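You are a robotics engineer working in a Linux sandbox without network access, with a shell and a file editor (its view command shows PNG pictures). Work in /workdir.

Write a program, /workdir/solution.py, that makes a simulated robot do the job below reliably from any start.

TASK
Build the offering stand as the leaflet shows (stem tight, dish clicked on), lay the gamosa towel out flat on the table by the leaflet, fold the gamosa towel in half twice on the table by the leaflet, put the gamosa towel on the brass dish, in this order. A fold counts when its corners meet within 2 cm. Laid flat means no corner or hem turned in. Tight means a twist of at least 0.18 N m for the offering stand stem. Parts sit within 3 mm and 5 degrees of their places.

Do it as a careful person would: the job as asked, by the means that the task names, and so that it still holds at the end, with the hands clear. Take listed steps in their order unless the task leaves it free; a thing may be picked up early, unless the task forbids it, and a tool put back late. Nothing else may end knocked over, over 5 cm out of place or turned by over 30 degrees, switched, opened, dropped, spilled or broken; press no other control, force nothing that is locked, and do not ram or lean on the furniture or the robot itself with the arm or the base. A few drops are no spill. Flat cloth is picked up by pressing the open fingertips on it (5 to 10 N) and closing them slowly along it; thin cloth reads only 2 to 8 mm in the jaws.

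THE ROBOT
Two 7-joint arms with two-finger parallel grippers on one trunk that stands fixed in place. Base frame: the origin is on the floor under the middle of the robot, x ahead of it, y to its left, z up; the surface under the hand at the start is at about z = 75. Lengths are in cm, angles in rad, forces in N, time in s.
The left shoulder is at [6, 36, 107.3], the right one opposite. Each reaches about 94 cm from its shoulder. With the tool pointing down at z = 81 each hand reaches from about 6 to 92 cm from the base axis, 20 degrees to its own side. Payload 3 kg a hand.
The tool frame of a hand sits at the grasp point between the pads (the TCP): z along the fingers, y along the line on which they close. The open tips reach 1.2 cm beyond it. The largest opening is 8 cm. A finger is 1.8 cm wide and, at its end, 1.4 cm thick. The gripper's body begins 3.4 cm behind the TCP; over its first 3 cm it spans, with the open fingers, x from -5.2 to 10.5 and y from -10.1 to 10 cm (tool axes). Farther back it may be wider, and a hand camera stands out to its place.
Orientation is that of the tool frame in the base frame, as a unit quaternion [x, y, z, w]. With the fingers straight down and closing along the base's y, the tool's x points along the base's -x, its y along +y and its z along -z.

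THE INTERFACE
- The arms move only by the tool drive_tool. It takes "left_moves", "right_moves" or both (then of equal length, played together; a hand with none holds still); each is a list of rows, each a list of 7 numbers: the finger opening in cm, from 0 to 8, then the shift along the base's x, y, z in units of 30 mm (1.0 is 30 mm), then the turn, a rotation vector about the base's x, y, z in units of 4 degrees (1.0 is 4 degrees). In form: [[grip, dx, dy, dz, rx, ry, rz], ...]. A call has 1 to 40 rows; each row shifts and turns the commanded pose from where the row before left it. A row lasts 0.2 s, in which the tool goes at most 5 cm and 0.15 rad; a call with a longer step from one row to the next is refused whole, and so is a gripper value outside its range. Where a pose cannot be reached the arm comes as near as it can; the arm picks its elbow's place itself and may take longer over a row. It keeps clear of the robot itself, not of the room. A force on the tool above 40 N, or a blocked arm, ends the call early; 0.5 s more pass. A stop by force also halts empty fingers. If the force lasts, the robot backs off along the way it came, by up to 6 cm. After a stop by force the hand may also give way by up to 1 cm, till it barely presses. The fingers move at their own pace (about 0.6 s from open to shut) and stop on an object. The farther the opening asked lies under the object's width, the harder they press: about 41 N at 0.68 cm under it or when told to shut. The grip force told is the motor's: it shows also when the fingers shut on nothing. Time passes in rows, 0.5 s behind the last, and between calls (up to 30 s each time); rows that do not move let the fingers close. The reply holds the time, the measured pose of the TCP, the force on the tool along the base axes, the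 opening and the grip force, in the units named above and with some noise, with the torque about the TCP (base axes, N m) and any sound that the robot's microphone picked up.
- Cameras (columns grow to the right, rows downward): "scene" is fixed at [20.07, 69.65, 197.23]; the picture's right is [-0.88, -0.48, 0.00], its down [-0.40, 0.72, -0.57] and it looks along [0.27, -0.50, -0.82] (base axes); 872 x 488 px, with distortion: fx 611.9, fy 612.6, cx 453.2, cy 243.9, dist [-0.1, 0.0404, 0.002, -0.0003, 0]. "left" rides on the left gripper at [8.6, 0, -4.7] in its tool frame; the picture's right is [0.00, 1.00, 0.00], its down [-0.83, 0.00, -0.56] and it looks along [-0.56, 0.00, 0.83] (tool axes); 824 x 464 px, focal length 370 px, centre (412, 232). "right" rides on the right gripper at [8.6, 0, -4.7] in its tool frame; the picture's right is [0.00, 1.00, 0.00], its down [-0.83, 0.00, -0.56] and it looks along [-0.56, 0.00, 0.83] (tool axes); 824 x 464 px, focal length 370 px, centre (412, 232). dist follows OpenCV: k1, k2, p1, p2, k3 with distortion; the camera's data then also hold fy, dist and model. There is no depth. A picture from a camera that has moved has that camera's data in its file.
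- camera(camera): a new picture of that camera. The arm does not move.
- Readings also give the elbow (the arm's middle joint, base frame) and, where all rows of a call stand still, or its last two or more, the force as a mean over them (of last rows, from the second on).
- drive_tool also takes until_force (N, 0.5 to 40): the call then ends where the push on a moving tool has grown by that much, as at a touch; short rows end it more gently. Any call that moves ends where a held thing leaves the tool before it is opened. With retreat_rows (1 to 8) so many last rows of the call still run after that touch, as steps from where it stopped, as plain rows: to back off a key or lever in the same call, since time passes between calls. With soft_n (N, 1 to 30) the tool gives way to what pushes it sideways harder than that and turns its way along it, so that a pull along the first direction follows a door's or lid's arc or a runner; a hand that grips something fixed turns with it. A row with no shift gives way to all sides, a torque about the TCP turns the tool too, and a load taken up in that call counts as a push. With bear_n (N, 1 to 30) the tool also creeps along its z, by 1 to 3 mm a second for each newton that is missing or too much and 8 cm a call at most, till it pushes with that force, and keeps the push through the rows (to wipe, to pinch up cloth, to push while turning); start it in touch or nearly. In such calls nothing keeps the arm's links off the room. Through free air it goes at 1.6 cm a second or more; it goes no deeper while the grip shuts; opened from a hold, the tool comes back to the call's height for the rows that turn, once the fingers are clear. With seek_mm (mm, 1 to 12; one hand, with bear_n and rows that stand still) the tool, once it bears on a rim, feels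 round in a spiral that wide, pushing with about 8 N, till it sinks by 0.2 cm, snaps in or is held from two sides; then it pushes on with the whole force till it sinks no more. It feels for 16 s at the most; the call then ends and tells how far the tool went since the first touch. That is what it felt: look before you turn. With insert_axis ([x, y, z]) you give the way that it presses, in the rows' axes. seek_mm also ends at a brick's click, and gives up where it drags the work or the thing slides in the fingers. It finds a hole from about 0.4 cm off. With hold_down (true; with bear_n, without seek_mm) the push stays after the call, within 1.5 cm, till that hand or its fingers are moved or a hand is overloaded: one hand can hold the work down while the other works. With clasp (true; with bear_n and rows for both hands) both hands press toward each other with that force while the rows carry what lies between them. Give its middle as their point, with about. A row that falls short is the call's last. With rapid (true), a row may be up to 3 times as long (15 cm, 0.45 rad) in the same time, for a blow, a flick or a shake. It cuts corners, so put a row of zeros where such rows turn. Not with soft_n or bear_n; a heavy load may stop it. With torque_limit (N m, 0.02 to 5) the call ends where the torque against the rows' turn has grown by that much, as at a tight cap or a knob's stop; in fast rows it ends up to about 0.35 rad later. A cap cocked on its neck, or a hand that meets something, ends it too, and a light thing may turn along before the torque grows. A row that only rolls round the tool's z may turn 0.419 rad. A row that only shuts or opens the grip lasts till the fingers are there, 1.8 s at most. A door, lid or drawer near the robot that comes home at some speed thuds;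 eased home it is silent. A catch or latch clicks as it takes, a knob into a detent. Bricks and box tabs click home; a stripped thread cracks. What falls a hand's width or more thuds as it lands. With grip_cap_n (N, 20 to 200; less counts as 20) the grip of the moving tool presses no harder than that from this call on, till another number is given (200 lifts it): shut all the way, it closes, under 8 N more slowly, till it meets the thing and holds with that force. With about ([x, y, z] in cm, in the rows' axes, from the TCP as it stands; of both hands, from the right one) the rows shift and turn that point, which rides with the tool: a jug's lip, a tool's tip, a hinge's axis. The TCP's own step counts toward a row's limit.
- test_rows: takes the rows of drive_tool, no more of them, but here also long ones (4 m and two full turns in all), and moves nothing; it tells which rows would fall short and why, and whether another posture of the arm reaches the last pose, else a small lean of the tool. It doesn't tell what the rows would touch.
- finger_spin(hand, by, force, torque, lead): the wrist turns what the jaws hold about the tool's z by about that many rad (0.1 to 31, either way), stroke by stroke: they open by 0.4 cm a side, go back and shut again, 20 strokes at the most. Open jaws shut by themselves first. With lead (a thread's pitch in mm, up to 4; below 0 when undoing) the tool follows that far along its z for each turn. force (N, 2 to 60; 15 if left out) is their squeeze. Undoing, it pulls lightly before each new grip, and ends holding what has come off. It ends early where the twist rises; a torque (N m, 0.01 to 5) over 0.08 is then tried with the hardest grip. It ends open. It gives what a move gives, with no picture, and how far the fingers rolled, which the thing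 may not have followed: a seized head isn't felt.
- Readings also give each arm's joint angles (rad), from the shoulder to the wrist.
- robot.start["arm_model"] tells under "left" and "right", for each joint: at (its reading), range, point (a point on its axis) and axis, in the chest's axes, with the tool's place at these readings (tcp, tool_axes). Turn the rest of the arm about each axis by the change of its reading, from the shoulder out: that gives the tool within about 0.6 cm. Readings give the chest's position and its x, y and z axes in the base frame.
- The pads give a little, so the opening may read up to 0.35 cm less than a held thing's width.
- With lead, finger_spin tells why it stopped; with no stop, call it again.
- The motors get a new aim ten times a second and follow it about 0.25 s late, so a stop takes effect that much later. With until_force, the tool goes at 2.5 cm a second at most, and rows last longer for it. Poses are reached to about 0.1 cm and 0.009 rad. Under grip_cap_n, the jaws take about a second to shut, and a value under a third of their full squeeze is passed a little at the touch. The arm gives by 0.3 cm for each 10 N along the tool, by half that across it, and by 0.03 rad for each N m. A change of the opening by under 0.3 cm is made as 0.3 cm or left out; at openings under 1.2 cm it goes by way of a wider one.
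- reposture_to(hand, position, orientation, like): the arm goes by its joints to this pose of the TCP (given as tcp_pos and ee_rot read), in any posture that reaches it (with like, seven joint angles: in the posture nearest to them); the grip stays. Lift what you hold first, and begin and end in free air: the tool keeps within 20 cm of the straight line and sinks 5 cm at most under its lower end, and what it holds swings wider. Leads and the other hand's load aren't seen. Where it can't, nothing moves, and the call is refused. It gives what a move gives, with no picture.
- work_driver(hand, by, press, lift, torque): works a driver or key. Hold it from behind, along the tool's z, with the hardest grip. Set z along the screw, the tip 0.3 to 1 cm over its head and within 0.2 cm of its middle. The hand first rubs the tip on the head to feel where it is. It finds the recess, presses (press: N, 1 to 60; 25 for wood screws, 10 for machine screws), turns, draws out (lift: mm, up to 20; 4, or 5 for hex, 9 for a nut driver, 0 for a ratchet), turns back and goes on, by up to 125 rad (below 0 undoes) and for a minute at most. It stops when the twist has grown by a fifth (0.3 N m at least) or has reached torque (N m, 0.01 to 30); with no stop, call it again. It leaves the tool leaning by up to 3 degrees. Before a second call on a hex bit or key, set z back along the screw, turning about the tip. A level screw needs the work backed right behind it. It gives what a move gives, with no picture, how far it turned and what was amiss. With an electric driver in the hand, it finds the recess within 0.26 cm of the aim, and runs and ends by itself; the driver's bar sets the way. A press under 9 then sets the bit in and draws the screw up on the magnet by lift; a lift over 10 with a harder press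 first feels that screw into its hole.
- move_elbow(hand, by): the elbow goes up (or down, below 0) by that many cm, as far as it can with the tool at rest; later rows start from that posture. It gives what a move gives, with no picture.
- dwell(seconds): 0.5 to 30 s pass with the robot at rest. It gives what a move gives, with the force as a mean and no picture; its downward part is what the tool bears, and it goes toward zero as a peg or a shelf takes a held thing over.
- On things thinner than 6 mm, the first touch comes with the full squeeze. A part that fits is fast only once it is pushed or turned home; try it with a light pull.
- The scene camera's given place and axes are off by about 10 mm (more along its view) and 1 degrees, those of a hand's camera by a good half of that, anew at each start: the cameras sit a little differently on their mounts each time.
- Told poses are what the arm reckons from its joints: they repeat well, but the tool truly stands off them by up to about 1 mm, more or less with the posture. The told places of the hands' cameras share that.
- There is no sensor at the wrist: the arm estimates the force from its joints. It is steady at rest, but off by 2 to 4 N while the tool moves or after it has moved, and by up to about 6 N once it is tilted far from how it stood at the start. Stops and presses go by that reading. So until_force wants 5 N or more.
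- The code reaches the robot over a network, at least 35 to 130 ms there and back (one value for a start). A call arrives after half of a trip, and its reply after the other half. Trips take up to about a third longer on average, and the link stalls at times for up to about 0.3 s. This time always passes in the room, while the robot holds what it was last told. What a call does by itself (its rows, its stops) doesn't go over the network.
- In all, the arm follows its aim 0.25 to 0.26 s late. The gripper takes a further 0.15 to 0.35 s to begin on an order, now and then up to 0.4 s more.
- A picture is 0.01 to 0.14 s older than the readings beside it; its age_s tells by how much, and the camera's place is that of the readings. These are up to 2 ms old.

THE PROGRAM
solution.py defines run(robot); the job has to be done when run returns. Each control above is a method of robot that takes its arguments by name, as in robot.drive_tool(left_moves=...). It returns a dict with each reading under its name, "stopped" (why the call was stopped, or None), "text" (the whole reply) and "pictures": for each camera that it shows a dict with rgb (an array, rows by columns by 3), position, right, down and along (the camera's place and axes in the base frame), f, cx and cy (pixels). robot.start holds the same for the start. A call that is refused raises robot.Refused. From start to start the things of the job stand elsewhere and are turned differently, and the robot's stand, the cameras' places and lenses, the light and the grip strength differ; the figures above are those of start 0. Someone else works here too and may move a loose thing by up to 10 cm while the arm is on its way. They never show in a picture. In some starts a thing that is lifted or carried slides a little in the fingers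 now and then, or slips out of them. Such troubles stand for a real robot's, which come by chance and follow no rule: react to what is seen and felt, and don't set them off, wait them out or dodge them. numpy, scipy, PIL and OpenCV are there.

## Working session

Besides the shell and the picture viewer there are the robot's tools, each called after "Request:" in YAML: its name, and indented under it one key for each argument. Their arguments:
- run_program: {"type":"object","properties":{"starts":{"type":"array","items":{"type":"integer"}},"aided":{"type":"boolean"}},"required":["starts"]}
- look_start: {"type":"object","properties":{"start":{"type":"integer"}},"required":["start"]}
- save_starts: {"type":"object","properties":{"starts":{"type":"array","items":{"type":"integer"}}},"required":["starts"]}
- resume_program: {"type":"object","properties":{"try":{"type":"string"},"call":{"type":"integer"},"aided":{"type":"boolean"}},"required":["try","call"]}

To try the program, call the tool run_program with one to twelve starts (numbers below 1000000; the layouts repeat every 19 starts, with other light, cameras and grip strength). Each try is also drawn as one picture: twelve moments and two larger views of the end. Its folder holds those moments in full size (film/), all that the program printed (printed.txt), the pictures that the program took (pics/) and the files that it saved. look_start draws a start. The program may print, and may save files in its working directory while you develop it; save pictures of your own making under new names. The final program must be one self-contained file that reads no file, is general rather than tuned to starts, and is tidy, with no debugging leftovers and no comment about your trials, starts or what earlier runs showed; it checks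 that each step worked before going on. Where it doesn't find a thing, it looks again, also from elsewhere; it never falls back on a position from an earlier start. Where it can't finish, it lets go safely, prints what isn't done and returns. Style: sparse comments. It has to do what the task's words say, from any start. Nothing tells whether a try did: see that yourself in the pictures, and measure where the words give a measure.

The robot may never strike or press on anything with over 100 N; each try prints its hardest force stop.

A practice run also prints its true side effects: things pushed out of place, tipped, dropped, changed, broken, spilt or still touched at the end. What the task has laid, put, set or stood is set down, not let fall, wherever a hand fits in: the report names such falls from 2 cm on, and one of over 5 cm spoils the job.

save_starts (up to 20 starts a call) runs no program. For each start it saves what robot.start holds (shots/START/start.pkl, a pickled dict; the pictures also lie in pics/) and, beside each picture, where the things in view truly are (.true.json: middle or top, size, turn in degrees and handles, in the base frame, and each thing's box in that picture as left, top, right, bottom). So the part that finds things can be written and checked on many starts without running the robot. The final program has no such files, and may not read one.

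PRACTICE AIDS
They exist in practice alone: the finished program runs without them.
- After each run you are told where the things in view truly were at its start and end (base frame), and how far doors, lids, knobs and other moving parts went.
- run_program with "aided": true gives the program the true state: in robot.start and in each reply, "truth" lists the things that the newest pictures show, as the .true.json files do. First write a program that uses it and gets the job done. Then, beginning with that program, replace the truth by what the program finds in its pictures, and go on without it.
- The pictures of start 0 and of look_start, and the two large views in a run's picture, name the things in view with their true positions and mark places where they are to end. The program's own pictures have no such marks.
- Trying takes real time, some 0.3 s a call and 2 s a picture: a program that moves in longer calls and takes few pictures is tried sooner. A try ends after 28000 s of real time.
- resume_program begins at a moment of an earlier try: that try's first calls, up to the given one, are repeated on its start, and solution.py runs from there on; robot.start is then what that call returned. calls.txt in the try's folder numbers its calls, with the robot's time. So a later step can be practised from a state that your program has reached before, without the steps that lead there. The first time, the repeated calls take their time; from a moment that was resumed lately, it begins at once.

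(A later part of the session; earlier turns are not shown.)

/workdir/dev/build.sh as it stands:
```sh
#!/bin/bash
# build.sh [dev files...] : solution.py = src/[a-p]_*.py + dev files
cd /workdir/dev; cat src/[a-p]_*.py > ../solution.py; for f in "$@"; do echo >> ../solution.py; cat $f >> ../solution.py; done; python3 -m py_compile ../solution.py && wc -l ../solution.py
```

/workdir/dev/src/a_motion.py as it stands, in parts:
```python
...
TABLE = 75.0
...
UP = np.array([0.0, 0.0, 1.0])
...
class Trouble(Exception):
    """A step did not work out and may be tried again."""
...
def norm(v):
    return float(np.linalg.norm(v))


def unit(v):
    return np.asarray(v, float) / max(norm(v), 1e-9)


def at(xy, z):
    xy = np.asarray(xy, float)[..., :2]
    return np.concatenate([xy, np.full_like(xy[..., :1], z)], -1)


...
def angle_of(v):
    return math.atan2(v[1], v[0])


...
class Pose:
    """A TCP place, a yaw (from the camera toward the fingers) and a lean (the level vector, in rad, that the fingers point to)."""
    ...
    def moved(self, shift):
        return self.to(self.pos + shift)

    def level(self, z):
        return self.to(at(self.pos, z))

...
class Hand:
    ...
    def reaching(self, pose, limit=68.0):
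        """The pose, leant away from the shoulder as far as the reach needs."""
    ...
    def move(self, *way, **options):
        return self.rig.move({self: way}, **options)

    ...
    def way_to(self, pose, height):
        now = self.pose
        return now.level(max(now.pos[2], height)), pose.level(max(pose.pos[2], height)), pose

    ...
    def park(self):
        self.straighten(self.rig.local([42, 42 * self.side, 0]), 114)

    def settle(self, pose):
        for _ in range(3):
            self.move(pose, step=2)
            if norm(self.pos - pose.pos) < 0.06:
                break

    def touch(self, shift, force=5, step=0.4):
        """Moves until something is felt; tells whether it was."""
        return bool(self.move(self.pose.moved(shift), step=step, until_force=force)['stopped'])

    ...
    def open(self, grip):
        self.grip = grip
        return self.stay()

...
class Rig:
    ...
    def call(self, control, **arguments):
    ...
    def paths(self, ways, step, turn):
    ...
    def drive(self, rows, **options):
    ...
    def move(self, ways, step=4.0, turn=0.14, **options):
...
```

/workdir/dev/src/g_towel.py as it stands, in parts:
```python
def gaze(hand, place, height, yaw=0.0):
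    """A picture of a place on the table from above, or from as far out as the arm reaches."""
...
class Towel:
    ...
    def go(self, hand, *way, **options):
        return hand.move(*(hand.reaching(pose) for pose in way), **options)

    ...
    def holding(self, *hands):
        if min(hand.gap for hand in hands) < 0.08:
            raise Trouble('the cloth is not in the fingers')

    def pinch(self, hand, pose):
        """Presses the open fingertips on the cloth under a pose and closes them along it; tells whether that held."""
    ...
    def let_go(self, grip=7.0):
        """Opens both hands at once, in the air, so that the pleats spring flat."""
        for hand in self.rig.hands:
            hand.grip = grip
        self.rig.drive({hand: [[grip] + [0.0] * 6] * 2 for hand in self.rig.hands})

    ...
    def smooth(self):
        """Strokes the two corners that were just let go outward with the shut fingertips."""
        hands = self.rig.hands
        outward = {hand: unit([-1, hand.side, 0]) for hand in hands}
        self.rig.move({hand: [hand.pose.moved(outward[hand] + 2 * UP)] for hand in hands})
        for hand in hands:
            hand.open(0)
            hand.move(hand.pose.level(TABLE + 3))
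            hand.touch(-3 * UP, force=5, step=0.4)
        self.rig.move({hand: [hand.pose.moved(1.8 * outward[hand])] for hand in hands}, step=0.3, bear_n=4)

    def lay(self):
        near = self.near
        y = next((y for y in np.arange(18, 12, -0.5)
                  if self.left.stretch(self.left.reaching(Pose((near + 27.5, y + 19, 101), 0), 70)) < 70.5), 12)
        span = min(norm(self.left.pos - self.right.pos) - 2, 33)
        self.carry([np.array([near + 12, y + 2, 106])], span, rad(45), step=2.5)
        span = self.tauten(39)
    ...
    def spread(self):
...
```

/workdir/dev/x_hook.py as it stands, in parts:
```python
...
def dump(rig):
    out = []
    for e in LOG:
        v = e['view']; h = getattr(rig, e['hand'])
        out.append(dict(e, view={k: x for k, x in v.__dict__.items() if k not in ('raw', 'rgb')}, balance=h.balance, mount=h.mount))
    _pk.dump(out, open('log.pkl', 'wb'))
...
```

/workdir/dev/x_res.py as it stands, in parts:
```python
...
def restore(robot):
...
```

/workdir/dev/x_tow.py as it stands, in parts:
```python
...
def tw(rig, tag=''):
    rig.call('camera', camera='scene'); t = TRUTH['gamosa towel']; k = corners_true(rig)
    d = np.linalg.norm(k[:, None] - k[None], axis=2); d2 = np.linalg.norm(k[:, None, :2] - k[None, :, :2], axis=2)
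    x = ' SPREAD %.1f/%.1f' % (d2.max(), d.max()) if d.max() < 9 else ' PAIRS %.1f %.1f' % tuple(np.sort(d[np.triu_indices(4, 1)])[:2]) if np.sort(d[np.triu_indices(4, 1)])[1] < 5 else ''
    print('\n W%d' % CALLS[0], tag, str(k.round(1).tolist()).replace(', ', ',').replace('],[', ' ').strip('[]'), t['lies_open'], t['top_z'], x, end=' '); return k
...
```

```bash
cd /workdir/dev; cat src/a_motion.py src/f_cloth.py
```

```text
"""Builds the offering stand, lays the gamosa flat, folds it twice and puts it on the dish.

After a first survey everything is reckoned in the table's frame: the origin lies under the middle
of its near edge, x points to the leaflet, y to the left. Lengths are in cm.
"""
import itertools
import math
from contextlib import suppress
from math import radians as rad

import cv2
import numpy as np
from scipy.optimize import least_squares, minimize
from scipy.spatial.transform import Rotation

TABLE = 75.0
HALF_WIDTH = 42.0
LEAFLET = 37.8
TIP = 1.23
CAMERA_AT = np.array([8.6, 0.0, -4.7])
CAMERA_LEAN = rad(34.2)
PAD_CORNER = np.array([0.9, 4.92, 0.92])
FINGER_ROW = 320
UP = np.array([0.0, 0.0, 1.0])
DOWN = np.diag([-1.0, 1.0, -1.0])


class Trouble(Exception):
    """A step did not work out and may be tried again."""


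class Slip(Trouble):
    """Something left the fingers."""


class Stuck(Exception):
    """The job cannot go on."""


def norm(v):
    return float(np.linalg.norm(v))


def unit(v):
    return np.asarray(v, float) / max(norm(v), 1e-9)


def at(xy, z):
    xy = np.asarray(xy, float)[..., :2]
    return np.concatenate([xy, np.full_like(xy[..., :1], z)], -1)


def heading(angle):
    return np.stack([np.cos(angle), np.sin(angle)], -1)


def around(count):
    return heading(np.arange(count) * math.tau / count)


def angle_of(v):
    return math.atan2(v[1], v[0])


def left_of(v):
    return np.array([-v[1], v[0]])


def wrap(angle, near=0.0):
    return near + (angle - near + math.pi) % math.tau - math.pi


def turned(vector):
    return Rotation.from_rotvec(vector).as_matrix()


def grid(low, high, step):
    return np.stack(np.meshgrid(*(np.arange(a, b + step / 2, step) for a, b in zip(low, high)), indexing='ij'), -1)


def ramp(value, low, high):
    return np.clip((value - low) / (high - low), 0, 1)


class Pose:
    """A TCP place, a yaw (from the camera toward the fingers) and a lean (the level vector, in rad, that the fingers point to)."""

    def __init__(self, pos, yaw, lean=(0.0, 0.0)):
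        self.pos, self.yaw, self.lean = np.array(pos, float), float(yaw), np.array(lean, float)

    @classmethod
    def of(cls, pos, rot, near):
        lean = unit(rot[:2, 2]) * math.acos(np.clip(-rot[2, 2], -1, 1))
        rest = cls(pos, 0, lean).rot.T @ rot
        return cls(pos, wrap(-math.atan2(rest[1, 0], rest[0, 0]), near), lean)

    @property
    def rot(self):
        return turned([self.lean[1], -self.lean[0], 0]) @ turned(UP * self.yaw) @ DOWN

    def to(self, pos):
        return Pose(pos, self.yaw, self.lean)

    def moved(self, shift):
        return self.to(self.pos + shift)

    def level(self, z):
        return self.to(at(self.pos, z))

    def toward(self, other, part):
        return Pose(*(a + (b - a) * part for a, b in
                      ((self.pos, other.pos), (self.yaw, other.yaw), (self.lean, other.lean))))


def viewpoint(eye, yaw, tilt):
    """The pose that puts the hand camera at eye, looking tilt away from straight down toward yaw."""
    pose = Pose(eye, yaw, heading(yaw) * (tilt - CAMERA_LEAN))
    return pose.moved(-pose.rot @ CAMERA_AT)


class Hand:
    def __init__(self, rig, name):
        self.rig, self.name = rig, name
        self.side = 1 if name == 'left' else -1
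        self.grip, self.yaw = 8.0, 0.0
        self.mount, self.balance = np.zeros(6), np.ones(3)

    def reading(self, key):
        return self.rig.state[f'{self.name}_{key}']

    @property
    def pos(self):
        return self.rig.local(self.reading('tcp_pos'))

    @property
    def rot(self):
        return self.rig.axes.T @ Rotation.from_quat(self.reading('ee_rot')).as_matrix()

    @property
    def pose(self):
        return Pose.of(self.pos, self.rot, self.yaw)

    @property
    def gap(self):
        return self.reading('finger_gap')

    @property
    def force(self):
        return self.rig.axes.T @ self.rig.state.get(f'{self.name}_mean force', self.reading('force'))

    @property
    def shoulder(self):
        return self.rig.local([6.0, 36.0 * self.side, 107.3])

    def bearing(self, pos):
        return angle_of(pos[:2] - self.shoulder[:2])

    def easy_yaw(self, pos):
        """The yaw at which the wrist is in the middle of its range."""
        return self.bearing(pos) - self.side * rad(45)

    def stretch(self, pose):
        """How far the wrist is from the shoulder; the arm spans about 72."""
        axis = pose.rot[:, 2]
        offset = pose.pos - 20.7 * axis - self.shoulder
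        return math.hypot(offset @ axis, norm(np.cross(offset, axis)) - 8.8)

    def reaching(self, pose, limit=68.0):
        """The pose, leant away from the shoulder as far as the reach needs."""
        out = heading(self.bearing(pose.pos))
        for extra in np.radians(np.arange(0, 70, 2)):
            leant = Pose(pose.pos, pose.yaw, pose.lean + out * extra)
            if self.stretch(leant) < limit:
                break
        return leant

    def move(self, *way, **options):
        return self.rig.move({self: way}, **options)

    def can(self, *way):
        return self.rig.can({self: way})

    def way_to(self, pose, height):
        now = self.pose
        return now.level(max(now.pos[2], height)), pose.level(max(pose.pos[2], height)), pose

    def rise(self, z):
        """Goes up to z, giving up some of its lean and yaw where the arm needs that."""
        now = self.pose
        if now.pos[2] > z - 0.5:
            return
        for ease, shift in itertools.product((0, 0.25, 0.6, 1), (0, 6, -6)):
            goal = now.toward(Pose(now.pos, self.easy_yaw(now.pos)), ease).to(at(now.pos[:2] + shift * heading(self.bearing(now.pos)), z))
            if self.can(goal):
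                return self.move(goal, step=3)
        self.rig.call('move_elbow', hand=self.name, by=10)
        self.move(now.level(z))

    def straighten(self, place, z=104):
        """Lifts the hand and brings the arm to its usual posture over a place."""
        self.rise(z - 2)
        pose = Pose(at(place, z), self.easy_yaw(place))
        pose = self.reaching(pose.moved(at(heading(self.bearing(place)), 0) * max(40 - self.stretch(pose), 0)))
        self.rig.call('reposture_to', hand=self.name, position=(self.rig.origin + self.rig.axes @ pose.pos).tolist(),
                      orientation=Rotation.from_matrix(self.rig.axes @ pose.rot).as_quat().tolist(),
                      like=[0.1, 0.0, 0.1, 2.0, 0.0, 1.1, -0.8])
        self.yaw = pose.yaw

    def park(self):
        self.straighten(self.rig.local([42, 42 * self.side, 0]), 114)

    def settle(self, pose):
        for _ in range(3):
            self.move(pose, step=2)
            if norm(self.pos - pose.pos) < 0.06:
                break

    def touch(self, shift, force=5, step=0.4):
        """Moves until something is felt; tells whether it was."""
        return bool(self.move(self.pose.moved(shift), step=step, until_force=force)['stopped'])

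    def stay(self, rows=1, **options):
        return self.rig.drive({self: [[self.grip] + [0.0] * 6] * rows}, **options)

    def open(self, grip):
        self.grip = grip
        return self.stay()

    def look(self):
        picture = self.rig.call('camera', camera=self.name)['pictures'][self.name]
        return View(picture, self)


class Rig:
    def __init__(self, robot):
        self.robot, self.state = robot, robot.start
        self.origin, self.axes = np.zeros(3), np.eye(3)
        self.left, self.right = self.hands = Hand(self, 'left'), Hand(self, 'right')

    def local(self, point):
        return (np.asarray(point, float) - self.origin) @ self.axes

    def adopt_frame(self, origin, yaw):
        self.origin, self.axes = at(origin, 0), turned(UP * yaw)
        for hand in self.hands:
            hand.yaw -= yaw

    def call(self, control, **arguments):
        try:
            reply = getattr(self.robot, control)(**arguments)
        except self.robot.Refused as refusal:
            raise Trouble(f'{control} was refused: {refusal}')
        if 'left_tcp_pos' in reply:
            self.state = reply
        return reply

    def row(self, grip, a, b):
        spin = Rotation.from_matrix(b.rot @ a.rot.T).as_rotvec(degrees=True)
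        return [float(v) for v in (grip, *self.axes @ (b.pos - a.pos) / 3, *self.axes @ spin / 4)]

    def paths(self, ways, step, turn):
        paths = {hand: [hand.pose] for hand in ways}
        for goals in zip(*ways.values()):
            legs = [(path, path[-1], goal) for path, goal in zip(paths.values(), goals)]
            count = max(math.ceil(max(norm(b.pos - a.pos) / step, (abs(b.yaw - a.yaw) + norm(b.lean - a.lean)) / turn) - 0.01)
                        for _, a, b in legs)
            for path, a, b in legs:
                path += [a.toward(b, (i + 1) / count) for i in range(count)]
        return {hand: path if len(path) > 1 else path * 2 for hand, path in paths.items()}

    def rows(self, paths):
        return {hand: [self.row(hand.grip, a, b) for a, b in zip(path, path[1:])] for hand, path in paths.items()}

    def can(self, ways):
        rows = self.rows(self.paths(ways, 25, 0.7))
        return 'fall short' not in self.call('test_rows', **{f'{hand.name}_moves': rows[hand] for hand in rows})['text']

    def drive(self, rows, **options):
        reply = self.call('drive_tool', **{f'{hand.name}_moves': rows[hand] for hand in rows}, **options)
        stop = reply['stopped'] or ''
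        if 'left the tool' in stop:
            raise Slip('it slipped out of the fingers')
        if 'passed its limit' in stop or 'blocked' in stop:
            raise Trouble('the arm met something')
        if 'out of reach' in reply['text']:
            raise Trouble('a pose was out of reach')
        return reply

    def move(self, ways, step=4.0, turn=0.14, **options):
        paths = self.paths(ways, step, turn)
        for first in range(0, len(next(iter(paths.values()))) - 1, 40):
            part = {hand: path[first:first + 41] for hand, path in paths.items()}
            for hand, path in part.items():
                hand.yaw = (min(pose.yaw for pose in path) + max(pose.yaw for pose in path)) / 2
            reply = self.drive(self.rows(part), **options)
            if reply['stopped']:
                break
        return reply


def red(colours):
    """How red each place of a map is against the reddest near it; wood, white and glare give none."""
    excess = np.maximum(colours[..., 0] - colours[..., 1] - 2 * np.maximum(colours[..., 1] - colours[..., 2], 0), 0)
    return ramp(excess / np.maximum(cv2.dilate(excess, disc(1)), 0.3 * colours[..., 0] + 10), 0.25, 0.65)


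def white(colours):
    green, blue, _ = chroma(colours)
    return ramp(green, -0.06, -0.02) * ramp(blue, -0.2, -0.12)


def disc(width):
    return cv2.getStructuringElement(cv2.MORPH_ELLIPSE, (2 * round(width / 2 / Sheet.STEP) + 1,) * 2)


class Corner:
    """A corner of the towel: its tip, and the directions of the red long hem and of the white end from there."""
    DIAMOND = np.array([4.3, 4.1])
    PRINT = [(grid(low, high, 0.2).reshape(-1, 2), is_red) for low, high, is_red in (
        ((0.3, 0.3), (1.7, 1.1), True), ((2.0, 0.3), (4.0, 1.1), True), ((1.6, 1.8), (1.6, 3.6), True),
        ((-0.9, 0.2), (-0.3, 1.4), False), ((0.2, -0.9), (3.6, -0.3), False), ((0.3, 1.9), (0.9, 3.5), False),
        ((2.3, 1.9), (3.1, 2.9), False))]

    def __init__(self, tip, hem, end, score):
        self.tip, self.hem, self.end, self.score = tip, hem, end, score
        self.inward = unit(hem + end)
        self.side = 1 if end @ left_of(hem) > 0 else -1


class Sheet:
    """The towel from above: a map of its red print, and the outline of all cloth that hangs together with it."""
    STEP = 0.125

    def __init__(self, view, low=(-2, -14), high=(LEAFLET - 0.5, HALF_WIDTH + 2), z=TABLE + 0.1):
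        self.points, self.eye, self.z = grid(low, high, self.STEP), view.eye, z
        colours, self.seen = view.sample(at(self.points, z))
        self.red = (red(colours) * self.seen).astype(np.float32)
        cloth = (cv2.GaussianBlur((white(colours) * self.seen).astype(np.float32), (0, 0), 1) > 0.5) | (self.red > 0.5)
        cloth = cv2.morphologyEx(cv2.morphologyEx(cloth.astype(np.uint8), cv2.MORPH_CLOSE, disc(0.8)), cv2.MORPH_OPEN, disc(0.5))
        _, labels = cv2.connectedComponents(cloth)
        amounts = np.bincount(labels.ravel(), (self.red * cloth).ravel()) * self.STEP ** 2
        self.mask = (labels == amounts.argmax()) & (amounts.max() > 2)
        self.cloth = self.points[self.mask]
        dot, gap, frame = (self.filtered([(np.vstack([radius * around(24) for radius in radii]), True)])
                           for radii in ((0.1, 0.25), (0.7,), (1.15, 1.25)))
        self.diamonds = np.minimum(dot, frame) - gap

    def filtered(self, pattern):
        half = round(4.5 / self.STEP)
        kernel = np.zeros((2 * half + 1,) * 2, np.float32)
        for spots, is_red in pattern:
            np.add.at(kernel, tuple(np.round(spots / self.STEP).astype(int).T + half), (1 if is_red else -1) / len(spots))
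        return cv2.filter2D(self.red, -1, kernel, borderType=cv2.BORDER_CONSTANT)

    def amount(self, layer, points):
        index = ((points - self.points[0, 0]) / self.STEP)[..., ::-1].astype(np.float32)
        return cv2.remap(layer.astype(np.float32), index.reshape(-1, index.shape[-2], 2), None, cv2.INTER_LINEAR).reshape(index.shape[:-1])

    def refine_corner(self, tip, angle, turn):
        best = None
        for reach, twist in ((0.3, 8), (0.1, 3)):
            options = grid((-2,) * 4, (2,) * 4, 1).reshape(-1, 4) * [reach / 2, reach / 2, rad(twist) / 2, rad(twist)]
            options += [*tip, angle, angle + turn * math.pi / 2] if best is None else best
            axes = heading(options[:, 2:])
            scores = np.prod([abs(self.amount(self.red, options[:, None, :2] + spots @ axes).mean(1) - (not is_red))
                              for spots, is_red in Corner.PRINT], 0) - 0.1 * abs((axes[:, 0] * axes[:, 1]).sum(1))
            best = options[scores.argmax()]
        axes = heading(best[2:])
        diamond = self.amount(self.diamonds, best[:2] + grid((3.6, 3.3), (5.2, 5.1), 0.1).reshape(-1, 2) @ axes).max()
        return Corner(best[:2], *axes, float(scores.max() * (0.5 + 0.5 * ramp(diamond, 0.2, 0.5))))

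    def corners(self, least=0.6):
        """The corners that the print shows, the clearest first."""
        shapes = list(itertools.product(np.radians(np.arange(0, 360, 10)), (1, -1)))
        scores = np.array([self.filtered([(spots @ [heading(angle), turn * left_of(heading(angle))], is_red) for spots, is_red in Corner.PRINT])
                           for angle, turn in shapes])
        best, which = scores.max(0), scores.argmax(0)
        peaks = np.argwhere((best == cv2.dilate(best, disc(1))) & (best > 1.7) & (cv2.erode(self.seen.astype(np.uint8), disc(3), borderValue=0) > 0))
        found = [self.refine_corner(self.points[i, j], *shapes[which[i, j]]) for i, j in peaks]
        found = sorted((corner for corner in found if corner.score > least), key=lambda corner: -corner.score)
        return [corner for i, corner in enumerate(found) if all(norm(corner.tip - other.tip) > 2 for other in found[:i])]

    def edge(self, point, direction):
        """Where the cloth ends on the line from a point in a direction."""
        offsets = self.cloth - point
        offsets = offsets[abs(offsets @ left_of(direction)) < 1]
        if not len(offsets):
            raise Trouble('the edge of the towel was not found')
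        return point + direction * np.percentile(offsets @ direction, 99.5)

    def raised(self, point, z):
        """Where a point of the map is if it truly lies at another height."""
        return self.eye[:2] + (point - self.eye[:2]) * (self.eye[2] - z) / (self.eye[2] - self.z)

    def tip(self, direction):
        """The outermost point of the cloth in a direction."""
        if not len(self.cloth):
            raise Trouble('the towel was not found')
        return self.cloth[np.argsort(self.cloth @ direction)[-3:]].mean(0)

    def diamond(self, place, reach):
        spots = place + grid((-reach,) * 2, (reach,) * 2, 0.05).reshape(-1, 2)
        marks = self.amount(cv2.GaussianBlur(self.diamonds, (0, 0), 1), spots)
        if marks.max() < 0.25:
            raise Trouble('a diamond of the print is not where it should be')
        return spots[marks.argmax()]

    def top_corner(self, toward):
        """The corner of a packet's top layer, told by the two diamonds that run from it roughly toward a direction."""
        marks = cv2.GaussianBlur(self.diamonds, (0, 0), 1)
        peaks = [(marks[i, j], self.points[i, j]) for i, j in np.argwhere((marks == cv2.dilate(marks, disc(3))) & (marks > 0.25))]
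        pairs = [(one + other, a, b) for (one, a), (other, b) in itertools.permutations(peaks, 2)
                 if abs(norm(b - a) - 4.55) < 0.6 and (b - a) @ toward > 0]
        if not pairs:
            raise Trouble('the top of the packet does not lie flat')
        score, first, second = max(pairs, key=lambda pair: pair[0])
        end = unit(second - first)
        return Corner(first - Corner.DIAMOND @ [left_of(end), end], left_of(end), end, score)

    def stack(self, hem, end):
        """At a stack of corners: the tip of their common outline, and that of the top layer, told by its first diamond."""
        axes, tip = np.array([hem, end]), self.tip(-hem - end)
        offsets = (self.cloth - tip) @ axes.T
        outer = tip + np.percentile(offsets[(offsets < 2.5).all(1)], 3, axis=0) @ axes
        spots = grid((3, 2.3), (7.5, 6.5), 0.1).reshape(-1, 2)
        marks = self.amount(self.diamonds, outer + spots @ axes)
        if marks.max() < 0.3:
            raise Trouble('the top corner does not lie flat')
        return outer, outer + np.maximum(spots[marks.argmax()] - Corner.DIAMOND, 0) @ axes
```

```bash
cd /workdir/dev; cat x_hook.py x_res.py x_tow.py x_e1.py x_full.py; cat src/h_run.py; cat t_v.py t_z.py; ls /workdir/runs | tail -12; cat /workdir/runs/090_start100/printed.txt | tail -60
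```

```text
import pickle as _pk, time as _tm
np.set_printoptions(precision=2, suppress=True, linewidth=200)
LOG = []; TRUTH = {}; _look = Hand.look; _call = Rig.call; CALLS = [0]
def _c(self, control, **kw):
    CALLS[0] += 1
    r = _call(self, control, **kw)
    if r.get('truth'):
        for t in r['truth']:
            if 'centre' in t or t['name'] not in TRUTH: TRUTH[t['name']] = t
    return r
Rig.call = _c
def true(rig, name, key='centre'):
    return rig.local([t for n, t in TRUTH.items() if n.endswith(name)][0][key])
def _l(self):
    v = _look(self); rig = self.rig
    import inspect
    tr = {n: {k: (rig.local(x) if k in ('centre', 'own_corners') else x) for k, x in t.items()} for n, t in TRUTH.items()}
    LOG.append(dict(call=CALLS[0], hand=self.name, png=cv2.imencode('.png', v.raw)[1], view=v, pos=self.pos, rot=self.rot, grip=self.grip, truth=tr,
                    by=[f.function for f in inspect.stack()[1:4]], frame=(rig.origin, rig.axes)))
    return v
Hand.look = _l
def dump(rig):
    out = []
    for e in LOG:
        v = e['view']; h = getattr(rig, e['hand'])
        out.append(dict(e, view={k: x for k, x in v.__dict__.items() if k not in ('raw', 'rgb')}, balance=h.balance, mount=h.mount))
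    _pk.dump(out, open('log.pkl', 'wb'))
VERB = [1]
def watch(owner, name, show):
    f = getattr(owner, name) if not isinstance(owner, dict) else owner[name]
    def g(*a, **k):
        r = f(*a, **k)
        if VERB[0]:
            s = show(r, *a, **k)
            if s: print(s, end=' ')
        return r
    owner.__setitem__(name, g) if isinstance(owner, dict) else setattr(owner, name, g)
_drive = Rig.drive
def _d(self, rows, **o):
    try: return _drive(self, rows, **o)
    except Trouble as t:
        print('\n  !call', CALLS[0], t, [(h.name[0], h.pos.round(1).tolist(), h.gap) for h in rows]); raise
Rig.drive = _d
RIG = []
RESS = {(76.93, 74.95, 150.3): ([50.887, 5.879], -0.78103, {'left': ([0.17541, -0.05225, -0.08165, 0.0021, -0.01399, 0.00359], [1.0, 1.1222, 1.31]), 'right': ([0.12542, -0.15238, -1.80625, 0.00596, 0.00544, -0.00358], [1.0, 1.0842, 1.1811])}, [25.9, -29.49]), (1.59, 106.43, 157.94): ([27.5, -5.0], 0.0, {'left': ([0.13101, 0.32348, -0.39512, -0.00125, 0.00486, 0.0058], [1.0, 1.1081, 1.2193]), 'right': ([-0.29663, -0.20387, -0.97346, 0.00827, 0.01047, -0.00467], [1.0032, 1.0, 1.0154])}, [22.46, -30.82]), (20.3, 26.91, 185.41): ([37.5, 9.5], 0.0, {'left': ([0.28153, 0.42949, 0.00323, -0.01285, -0.00568, 0.00194], [1.0, 1.125, 1.2796]), 'right': ([0.85827, -0.22615, 0.35709, 0.00532, 0.00402, 0.00286], [1.0, 1.0672, 1.1416])}, [24.58, -27.77]), (6.79, -97.35, 223.79): ([52.0, 0.0], 0.0, {'left': ([0.43766, -0.81699, -0.28641, 0.00252, 0.00457, -0.00046], [1.0, 1.0853, 1.2186]), 'right': ([-0.37539, -0.11223, -0.01853, 0.00381, 0.00381, 0.00361], [1.0, 1.0779, 1.1472])}, [25.71, -28.7]), (26.72, 15.62, 185.15): ([37.5, -9.5], 0.0, {'left': ([-0.17429, -0.5697, 0.6267, -0.01002, 0.00332, -0.00643], [1.0, 1.0807, 1.2423]), 'right': ([0.09966, 0.78447, -0.10306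, 0.01052, -0.00038, 0.00803], [1.0, 1.041, 1.1667])}, [23.53, -30.86]), (18.95, 8.11, 188.2): ([32.5, 0.5], 0.0, {'left': ([0.24271, 0.21876, -0.90777, 0.00144, -0.00299, 0.00225], [1.0, 1.1738, 1.4169]), 'right': ([0.29795, 0.17211, 1.39739, -0.00105, 0.00154, -0.00304], [1.0, 1.0783, 1.2094])}, [24.014999999999997, -28.405833333333344])}
def restore(robot):
    p = robot.camera(camera='scene')['pictures']['scene']['position']; CALLS[0] = 0
    RES = RESS[min(RESS, key=lambda k: norm(np.subtract(k, p)))]
    rig = Rig(robot); RIG[:] = [rig]; rig.adopt_frame(np.array(RES[0]), RES[1])
    if 'left_tcp_pos' not in rig.state: rig.call('dwell', seconds=0.5)
    for h in rig.hands:
        h.mount, h.balance = map(np.array, RES[2][h.name]); h.grip = 0 if h.gap < 1 else min(h.gap, 8)
        h.yaw = h.bearing(h.pos) + h.side * h.reading('joint angles')[6]
    return rig, np.array(RES[3])
def corners_true(rig):
    return true(rig, 'towel', 'own_corners')
def tw(rig, tag=''):
    rig.call('camera', camera='scene'); t = TRUTH['gamosa towel']; k = corners_true(rig)
    d = np.linalg.norm(k[:, None] - k[None], axis=2); d2 = np.linalg.norm(k[:, None, :2] - k[None, :, :2], axis=2)
    x = ' SPREAD %.1f/%.1f' % (d2.max(), d.max()) if d.max() < 9 else ' PAIRS %.1f %.1f' % tuple(np.sort(d[np.triu_indices(4, 1)])[:2]) if np.sort(d[np.triu_indices(4, 1)])[1] < 5 else ''
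    print('\n W%d' % CALLS[0], tag, str(k.round(1).tolist()).replace(', ', ',').replace('],[', ' ').strip('[]'), t['lies_open'], t['top_z'], x, end=' '); return k
watch(Towel, 'tauten', lambda r, t, *a: 'T%.1f f%.1f' % (r, (t.right.force - t.left.force)[1] / 2))
watch(Sheet, 'corners', lambda r, *a: '<' + ' '.join('%.1f,%.1f%s%d:%.2f' % (*c.tip, '?RL'[c.side], math.degrees(angle_of(c.inward)), c.score) for c in r) + '>')
watch(Sheet, 'stack', lambda r, *a: 'out%.1f,%.1f top%.1f,%.1f' % (*r[0], *r[1]))
for name in ('trail', 'turn_out', 'lay', 'fold_long', 'offer', 'drop_off'):
    watch(Towel, name, lambda r, t, *a, name=name: tw(t.rig, name) is None)
watch(Towel, 'pinch', lambda r, t, h, *a: 'p%.2f' % h.gap)
watch(Towel, 'scoop', lambda r, t, h, *a: 's%.2f' % h.gap)
watch(Sheet, 'diamond', lambda r, s, p, *a: 'dia%s' % (r - p))
watch(Towel, 'strip_end', lambda r, t, s, hem: 'low%.1f,%.1f' % tuple(r[1]))
watch(Towel, 'take_end', lambda r, t, h, *a: 'g%.2f' % h.gap)
watch(Sheet, 'top_corner', lambda r, *a: 'tc%.1f,%.1f@%.0f:%.2f' % (*r.tip, math.degrees(angle_of(r.hem)), r.score))
watch(Towel, 'clamp', lambda r, t, *a: 'c%.2f' % t.right.gap)
_chk = Towel.check
def _check(self, tips, what):
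    print('chk%.1f' % max(norm(a - b) for a, b in itertools.combinations(tips, 2)), end=' ')
    if 'second' in what: tw(self.rig, 'packet')
    return _chk(self, tips, what)
Towel.check = _check
watch(Towel, 'strip_end', lambda r, t, s, hem: t.left.pos[2] < 90 and tw(t.rig, 'landed') is None and '')
def run(robot):
    rig, dish = restore(robot); t = Towel(rig, dish); t.tolerance = 9
    try:
        t.fold_short(t.fold_long(t.spread()))
    except Trouble as e: print('TROUBLE', e); tw(rig)
    finally: dump(rig)
_run = run; _R = Rig.__init__
def _ri(self, robot): _R(self, robot); RIG[:] = [self]
Rig.__init__ = _ri
watch(Stand, 'build', lambda r, s, *a: 'BUILT %d %s' % (CALLS[0], (s.rig.origin[:2].round(2).tolist(), round(angle_of(s.rig.axes[:, 0]), 4), s.dish.place.round(2).tolist())))
def run(robot):
    try: _run(robot)
    finally: dump(RIG[0])


def run(robot):
    rig = Rig(robot)
    try:
        views = persist('find the table', lambda: survey(rig), lambda: [hand.park() for hand in rig.hands], 3)
        stand = Stand(rig)
        stand.build(views)
        rig.right.park()
        Towel(rig, stand.dish.place).serve()
    except (Stuck, Trouble) as step:
        print(f'Not done: {step}, and what follows it.')
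    for hand in rig.hands:
        with suppress(Trouble):
            hand.open(8)
            hand.park()
exec(open('offl.py').read())
import sys
L=load(sorted(glob.glob('../runs/%s_*'%sys.argv[1]))[int(os.environ.get('I',0))])
sel=[int(a) for a in sys.argv[3:]] or range(len(L))
ims=[]
for i in sel:
    e=L[i]; v=e['view']; im=u8(v.rgb).copy(); fl=e["hand"]=="right" and v.axes[2,2]>-.6
    if 'gamosa towel' in e['truth']:
        for n,p in zip('CBAD',v.pixels(tru(e,'towel','own_corners'))): cv2.putText(im,n,tuple(int(x) for x in np.clip(p,-999,2000)),0,.6,(0,0,255),2)
    if fl: im=im[::-1,::-1].copy()
    cv2.putText(im,'%d c%d %s'%(i,e['call'],e['by'][:2]),(5,20),0,.6,(255,255,0),2); ims.append(cv2.resize(im,None,fx=float(os.environ.get('S',.7)),fy=float(os.environ.get('S',.7)),interpolation=cv2.INTER_AREA))
mont(ims,int(sys.argv[2]))
exec(open('offl.py').read())
# t_z.py RUN cols idx:x0,y0,x1,y1,z ...
L=load(sorted(glob.glob('../runs/%s_*'%sys.argv[1]))[int(os.environ.get('I',0))]); ims=[]; st=float(os.environ.get('ST',.05))
for a in sys.argv[3:]:
    i,b=a.split(':'); x0,y0,x1,y1,z=map(float,b.split(',')); e=L[int(i)]
    P=grid((x0,y0),(x1,y1),st); c,ok=e['view'].sample(at(P,z),464); im=u8(255*(c/255)**2.2).copy()
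    for n,p in zip('CBAD',tru(e,'towel','own_corners')):
        q=tuple(int(v) for v in ((p[:2]-(x0,y0))/st)[::-1]); cv2.circle(im,q,2,(0,0,255),-1); cv2.putText(im,n,q,0,.5,(0,200,255),1)
    ims.append(im)
mont(ims,int(sys.argv[2]))
079_start100
080_start100
081_start100
082_start100
083_start100
084_start100
085_start100
086_start100
087_start3
088_start100
089_start100
090_start100
<2.4,-3.0L37:0.93 3.8,38.5R-43:0.92 30.1,36.9L-137:0.85 28.9,-4.2R135:0.83> dia[ 0.1 -0.1] p0.22 dia[0.1  0.15] p0.22 T34.2 f10.1 T34.2 f8.2 
 W31 fold_long 12.5,-2.7,75.1 12.6,38.4,75.1 12.1,38.7,75.8 11.7,-2.4,75.3 0.51 76.7  PAIRS 0.9 0.9 out12.0,38.8 top12.1,38.8 low12.7,38.8 chk0.5 out11.7,-2.7 top11.9,-2.5 low12.4,-2.7 chk0.5 s0.70 g0.68 TROUBLE the top corner does not lie flat

 W49  8.6,10.4,85.9 7.7,-1.2,75.6 4.1,0.1,75.1 7.8,10.0,87.1 0.32 88.4  PAIRS 1.5 3.9 
```

```bash
cd /workdir/dev
cat > x_e2.py <<'E'
class T2(Towel):
    def both(self, *shifts, **options):
        poses = {hand: Pose(hand.pos, hand.pose.yaw) for hand in self.rig.hands}
        self.rig.move({hand: [hand.reaching(pose.moved(shift), 70) for shift in shifts] for hand, pose in poses.items()}, **options)

    def convey(self, middles, offset, yaws, **options):
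        self.rig.move({hand: [hand.reaching(Pose(middle + hand.side * at(offset, 0) / 2, yaw), 70) for middle in middles]
                       for hand, yaw in zip(self.rig.hands, yaws)}, **options)

    def fold_across(self, tips):
        hems = (tips[2] + tips[3]) / 2, (tips[0] + tips[1]) / 2
        across = unit(hems[0] - hems[1])
        for hand, hem in zip(self.rig.hands, hems):
            pose = Pose(at(hem - hand.side * 2.8 * across, TABLE + 4), angle_of(across))
            hand.grip = 4.4
            self.go(hand, *hand.way_to(pose, 90))
            if not self.pinch(hand, pose):
                raise Trouble('the middle of the towel was not caught')
        span = norm(self.left.pos - self.right.pos)
        x = self.near + 13
        middle = (self.left.pos + self.right.pos) / 2
        print('span', round(span, 1), self.left.force, self.right.force, end=' ')
        self.convey([at(middle, 98)], span * across, [angle_of(across)] * 2, step=1.5)
        self.convey([np.array([x, -5, 98])], (span, 0), (0, 0), step=1.5)
        self.rig.call('dwell', seconds=1); print(self.left.force, self.right.force, end=' '); tw(self.rig, 'hang')
        self.convey([np.array([x, y, z]) for y, z in ((-4, 95.5), (3, 92), (11, 86), (19, 81.5), (21.5, 80))], (span, 0), (0, 0), step=1)
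        self.holding(*self.rig.hands); tw(self.rig, 'laid')
        self.let_go(4)
        self.rig.move({hand: [hand.pose.level(86), hand.pose.level(104)] for hand in self.rig.hands})
        self.right.park()
        gaze(self.left, np.array([x, 13]), 36); tw(self.rig, 'fold1')

def run(robot):
    rig, dish = restore(robot); t = T2(rig, dish); t.tolerance = 9
    try:
        t.fold_across(t.spread())
    except Trouble as e: print('TROUBLE', e); tw(rig)
    finally: dump(rig)
E
./build.sh x_hook.py x_res.py x_tow.py x_e2.py
```

```text
1671 ../solution.py
```

Request:
resume_program:
  try: "061_start100"
  call: 262
  aided: true

```text
start 100: the program ran to its end; ended at 453 s after 13 calls; force stops 0; side effects: xo towel is still touched; picture: runs/091_start100/film.png
truly, at the start (base frame, cm): offering stand foot middle [61.0, -39.9, 80.3], turned -91.0 degrees; petal ring middle [43.5, -27.0, 75.6], turned 20.0 degrees; silver collar middle [43.2, -37.3, 76.0], turned -3.0 degrees; offering stand stem middle [45.6, -47.0, 77.5], turned -105.0 degrees; brass dish middle [59.0, -14.0, 76.7], turned -90.0 degrees; gamosa towel middle [52.5, 16.8, 76.9], its own corners [[46.2, 20.7, 76.1], [46.1, 7.8, 78.3], [55.0, 2.1, 76.1], [58.4, 21.9, 75.1]], 28% lying open; table by the leaflet top [59.5, -10.0, 75.0], turned -90.0 degrees; brass dish top [59.0, -14.0, 76.5], turned -90.0 degrees
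truly, at the end (base frame, cm): offering stand foot middle [61.0, -40.3, 80.3], turned -83.0 degrees; brass dish middle [61.0, -40.3, 91.7], turned -123.0 degrees; gamosa towel middle [54.6, 7.5, 75.4], its own corners [[67.8, -11.3, 75.1], [68.6, 25.0, 75.7], [42.8, 28.6, 75.6], [41.2, -12.4, 75.1]], 92% lying open; table by the leaflet top [59.5, -10.0, 75.0], turned -90.0 degrees; brass dish top [61.0, -40.3, 91.5], turned -123.0 degrees; offering stand leaflet middle [85.0, -10.0, 88.3], turned -90.0 degrees; jar lid middle [100.0, -10.0, 86.1], turned 102.0 degrees
<2.4,-3.0L37:0.93 3.8,38.5R-43:0.92 30.1,36.9L-137:0.85 28.9,-4.2R135:0.83> p0.22 
  !call 11 a pose was out of reach [('r', [5.8, 3.8, 96.6], 4.43)]
TROUBLE a pose was out of reach

 W12  30.3,-1.8,75.1 31.1,34.5,75.7 5.3,38.1,75.6 3.7,-2.9,75.1 0.92 78.9
```

```bash
cd /workdir/runs/091_start100; tail -5 calls.txt | cut -c1-900; ls . film
```

```text
271 445.7 s drive_tool
272 449.1 s drive_tool
273 450.3 s drive_tool
274 453.1 s drive_tool
275 453.3 s camera
.:
calls.txt
film
film.png
log.pkl
pics
printed.txt
solution.py

film:
00_435s.png
01_435s.png
02_435s.png
03_435s.png
04_435s.png
05_435s.png
06_453s.png
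07_453s.png
08_453s.png
09_453s.png
10_453s.png
11_453s.png
```

View /workdir/runs/091_start100/film.png

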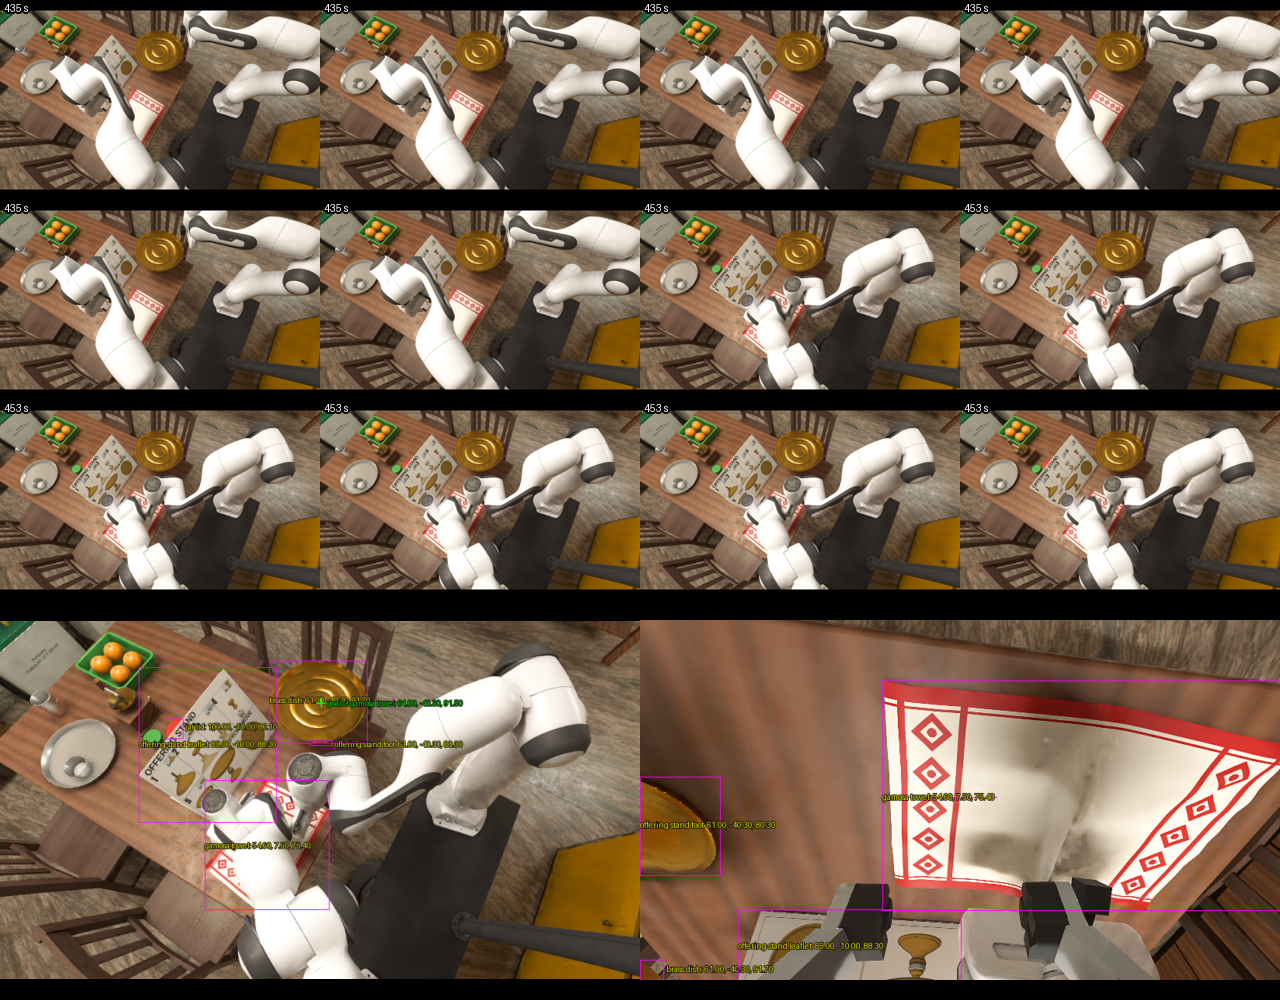

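```bash
cd /workdir/dev; cat > x_e3.py <<'E'
def run(robot):
    rig, dish = restore(robot); L, R = rig.hands
    def test(a, b):
        rows = rig.rows(rig.paths({L: [a.level(105).moved([0, 15, 0]), a.moved([0, 12, 0]), a], R: [b.level(105).moved([0, -15, 0]), b.moved([0, -12, 0]), b]}, 25, .7))
        return rig.call('test_rows', left_moves=rows[L], right_moves=rows[R])['text']
    L.grip = R.grip = 4.4
    print(test(Pose((26.5, 17, 80), 0), Pose((6.5, 17, 80), 0))[:900])
    def ok(a, b): return 'fall short' not in test(a, b)
    for name, yl, yr in (('0,0', 0, 0), ('180,0', -180, 0)):
        for lean in (0, 10, 20, 30):
            print(name, lean, [int(ok(Pose((26.5, 17, 80), rad(yl), (-rad(lean), 0)), Pose((26.5 - s, 17, 80), rad(yr), (rad(lean), 0)))) for s in (18, 20, 22, 24, 28)])
    for name, yl, yr in (('Lnear 0,0', 0, 0), ('Lnear 0,180', 0, 180)):
        for lean in (0, 10, 20, 30):
            print(name, lean, [int(ok(Pose((26.5 - s, 17, 80), rad(yl), (rad(lean), 0)), Pose((26.5, 17, 80), rad(yr), (-rad(lean), 0)))) for s in (18, 20, 22, 24, 28)])
    for lean in (0, 10, 20, 30):
        print('side', lean, [int(ok(Pose((7, 4 + s, 80), -rad(90), (0, -rad(lean))), Pose((7, 4, 80), rad(90), (0, rad(lean))))) for s in (10, 12, 14, 16, 18, 20, 24)])
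E
./build.sh x_hook.py x_res.py x_tow.py x_e3.py
```

```text
1649 ../solution.py
```

Request:
resume_program:
  try: "061_start100"
  call: 262
  aided: true

```text
start 100: the program ran to its end; ended at 450 s after 110 calls; force stops 0; side effects: none; picture: runs/092_start100/film.png
truly, at the start (base frame, cm): offering stand foot middle [61.0, -39.9, 80.3], turned -91.0 degrees; petal ring middle [43.5, -27.0, 75.6], turned 20.0 degrees; silver collar middle [43.2, -37.3, 76.0], turned -3.0 degrees; offering stand stem middle [45.6, -47.0, 77.5], turned -105.0 degrees; brass dish middle [59.0, -14.0, 76.7], turned -90.0 degrees; gamosa towel middle [52.5, 16.8, 76.9], its own corners [[46.2, 20.7, 76.1], [46.1, 7.8, 78.3], [55.0, 2.1, 76.1], [58.4, 21.9, 75.1]], 28% lying open; table by the leaflet top [59.5, -10.0, 75.0], turned -90.0 degrees; brass dish top [59.0, -14.0, 76.5], turned -90.0 degrees
truly, at the end (base frame, cm): offering stand foot middle [61.0, -40.3, 80.3], turned -83.0 degrees; brass dish middle [61.0, -40.3, 91.7], turned -123.0 degrees; gamosa towel middle [54.0, 7.7, 75.1], its own corners [[66.5, -13.5, 75.1], [67.5, 27.4, 75.6], [41.4, 29.0, 75.5], [39.8, -12.4, 75.1]], 99% lying open; table by the leaflet top [59.5, -10.0, 75.0], turned -90.0 degrees; brass dish top [61.0, -40.3, 91.5], turned -123.0 degrees; offering stand leaflet middle [85.0, -10.0, 88.3], turned -90.0 degrees
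every row is in reach
0,0 0 [0, 1, 1, 1, 1]
0,0 10 [1, 1, 1, 1, 1]
0,0 20 [1, 1, 1, 1, 1]
0,0 30 [1, 1, 1, 1, 1]
180,0 0 [0, 1, 1, 1, 1]
180,0 10 [1, 1, 1, 1, 1]
180,0 20 [1, 1, 1, 1, 1]
180,0 30 [1, 1, 1, 1, 1]
Lnear 0,0 0 [0, 0, 1, 1, 1]
Lnear 0,0 10 [1, 1, 1, 1, 1]
Lnear 0,0 20 [1, 1, 1, 1, 1]
Lnear 0,0 30 [0, 0, 0, 0, 0]
Lnear 0,180 0 [0, 0, 1, 1, 1]
Lnear 0,180 10 [1, 1, 1, 1, 1]
Lnear 0,180 20 [1, 1, 1, 1, 1]
Lnear 0,180 30 [0, 0, 0, 0, 0]
side 0 [1, 1, 1, 1, 1, 1, 1]
side 10 [1, 1, 1, 1, 1, 1, 1]
side 20 [1, 1, 1, 1, 1, 1, 1]
side 30 [1, 1, 1, 1, 1, 1, 1]
```

```bash
cd /workdir/dev; python3 - <<'E'
s=open('x_e2.py').read()
a=s.index("        for hand, hem in zip(self.rig.hands, hems):"); b=s.index("        span = norm(self.left.pos - self.right.pos)")
s=s[:a]+'''        hands = self.rig.hands
        poses = {hand: Pose(at(hem - hand.side * 2.8 * across, TABLE + 4), angle_of(across), across * rad(6) * (hand.side < 0)) for hand, hem in zip(hands, hems)}
        for hand in hands:
            hand.grip = 4.4
        self.rig.move({hand: [hand.reaching(p) for p in (pose.moved([0, 15 * hand.side, 0]).level(105), pose.moved([0, 10 * hand.side, 3]), pose)] for hand, pose in poses.items()})
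        for hand, pose in poses.items():
            hand.settle(hand.reaching(pose))
            hand.touch(-6 * UP, force=6, step=0.5)
        self.rig.drive({hand: [[grip] + [0.0] * 6 for grip in (4.4, 4.4, 4.4, 4.4, 3.3, 2.3, 1.3, 0.0, 0.0)] for hand in hands}, bear_n=7)
        for hand in hands:
            hand.grip = 0
        self.rig.move({hand: [hand.pose.moved(2.5 * UP)] for hand in hands}, step=1)
        print(self.left.gap, self.right.gap, self.left.pos, self.right.pos, end=' ')
        self.holding(*hands)
'''+s[b:]
s=s.replace("Pose(middle + hand.side * at(offset, 0) / 2, yaw), 70)","Pose(middle + hand.side * at(offset, 0) / 2, yaw, lean), 70)").replace("for hand, yaw in zip(self.rig.hands, yaws)}","for hand, yaw, lean in zip(self.rig.hands, yaws, leans)}").replace("def convey(self, middles, offset, yaws, **options)","def convey(self, middles, offset, yaws, leans=((0, 0), (0.1, 0)), **options)")
s=s.replace("""        self.rig.move({hand: [hand.pose.level(86), hand.pose.level(104)] for hand in self.rig.hands})
""","""        self.rig.move({hand: [hand.pose.level(86), hand.pose.moved([0, 12 * hand.side, 0]).level(104)] for hand in self.rig.hands})
""")
open('x_e2.py','w').write(s)
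E
./build.sh x_hook.py x_res.py x_tow.py x_e2.py
```

```text
1679 ../solution.py
```

Request:
resume_program:
  try: "061_start100"
  call: 262
  aided: true

```text
start 100: the program ran to its end; ended at 445 s after 7 calls; force stops 0; side effects: none; picture: runs/093_start100/film.png
truly, at the start (base frame, cm): offering stand foot middle [61.0, -39.9, 80.3], turned -91.0 degrees; petal ring middle [43.5, -27.0, 75.6], turned 20.0 degrees; silver collar middle [43.2, -37.3, 76.0], turned -3.0 degrees; offering stand stem middle [45.6, -47.0, 77.5], turned -105.0 degrees; brass dish middle [59.0, -14.0, 76.7], turned -90.0 degrees; gamosa towel middle [52.5, 16.8, 76.9], its own corners [[46.2, 20.7, 76.1], [46.1, 7.8, 78.3], [55.0, 2.1, 76.1], [58.4, 21.9, 75.1]], 28% lying open; table by the leaflet top [59.5, -10.0, 75.0], turned -90.0 degrees; brass dish top [59.0, -14.0, 76.5], turned -90.0 degrees
truly, at the end (base frame, cm): offering stand foot middle [61.0, -40.3, 80.3], turned -83.0 degrees; brass dish middle [61.0, -40.3, 91.7], turned -123.0 degrees; gamosa towel middle [54.0, 7.7, 75.1], its own corners [[66.5, -13.5, 75.1], [67.5, 27.4, 75.6], [41.4, 29.0, 75.5], [39.8, -12.4, 75.1]], 99% lying open; table by the leaflet top [59.5, -10.0, 75.0], turned -90.0 degrees; brass dish top [61.0, -40.3, 91.5], turned -123.0 degrees; offering stand leaflet middle [85.0, -10.0, 88.3], turned -90.0 degrees; jar lid middle [100.0, -10.0, 86.1], turned 102.0 degrees
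<2.4,-3.0L37:0.93 3.8,38.5R-43:0.92 30.1,36.9L-137:0.85 28.9,-4.2R135:0.83> 
  !call 5 a pose was out of reach [('l', [26.7, 16.4, 77.4], 4.39)]
TROUBLE a pose was out of reach

 W6  29.0,-4.0,75.1 30.0,36.9,75.6 3.9,38.5,75.5 2.3,-2.9,75.1 0.99 75.8
```

```bash
cd /workdir/dev; sed -i 's/across \* rad(6) \* (hand.side < 0)/across * rad(14) * (hand.side < 0)/; s/leans=((0, 0), (0.1, 0))/leans=((0, 0), (rad(14), 0))/' x_e2.py
python3 - <<'E'
s=open('/workdir/dev/x_hook.py').read()
s=s.replace("for h in rows]); raise","for h in rows], re.findall(r'[^\\n]*out of reach[^\\n]*', self.state['text'])); raise").replace("import pickle as _pk","import re, pickle as _pk")
open('/workdir/dev/x_hook.py','w').write(s)
E
./build.sh x_hook.py x_res.py x_tow.py x_e2.py
```

```text
1679 ../solution.py
```

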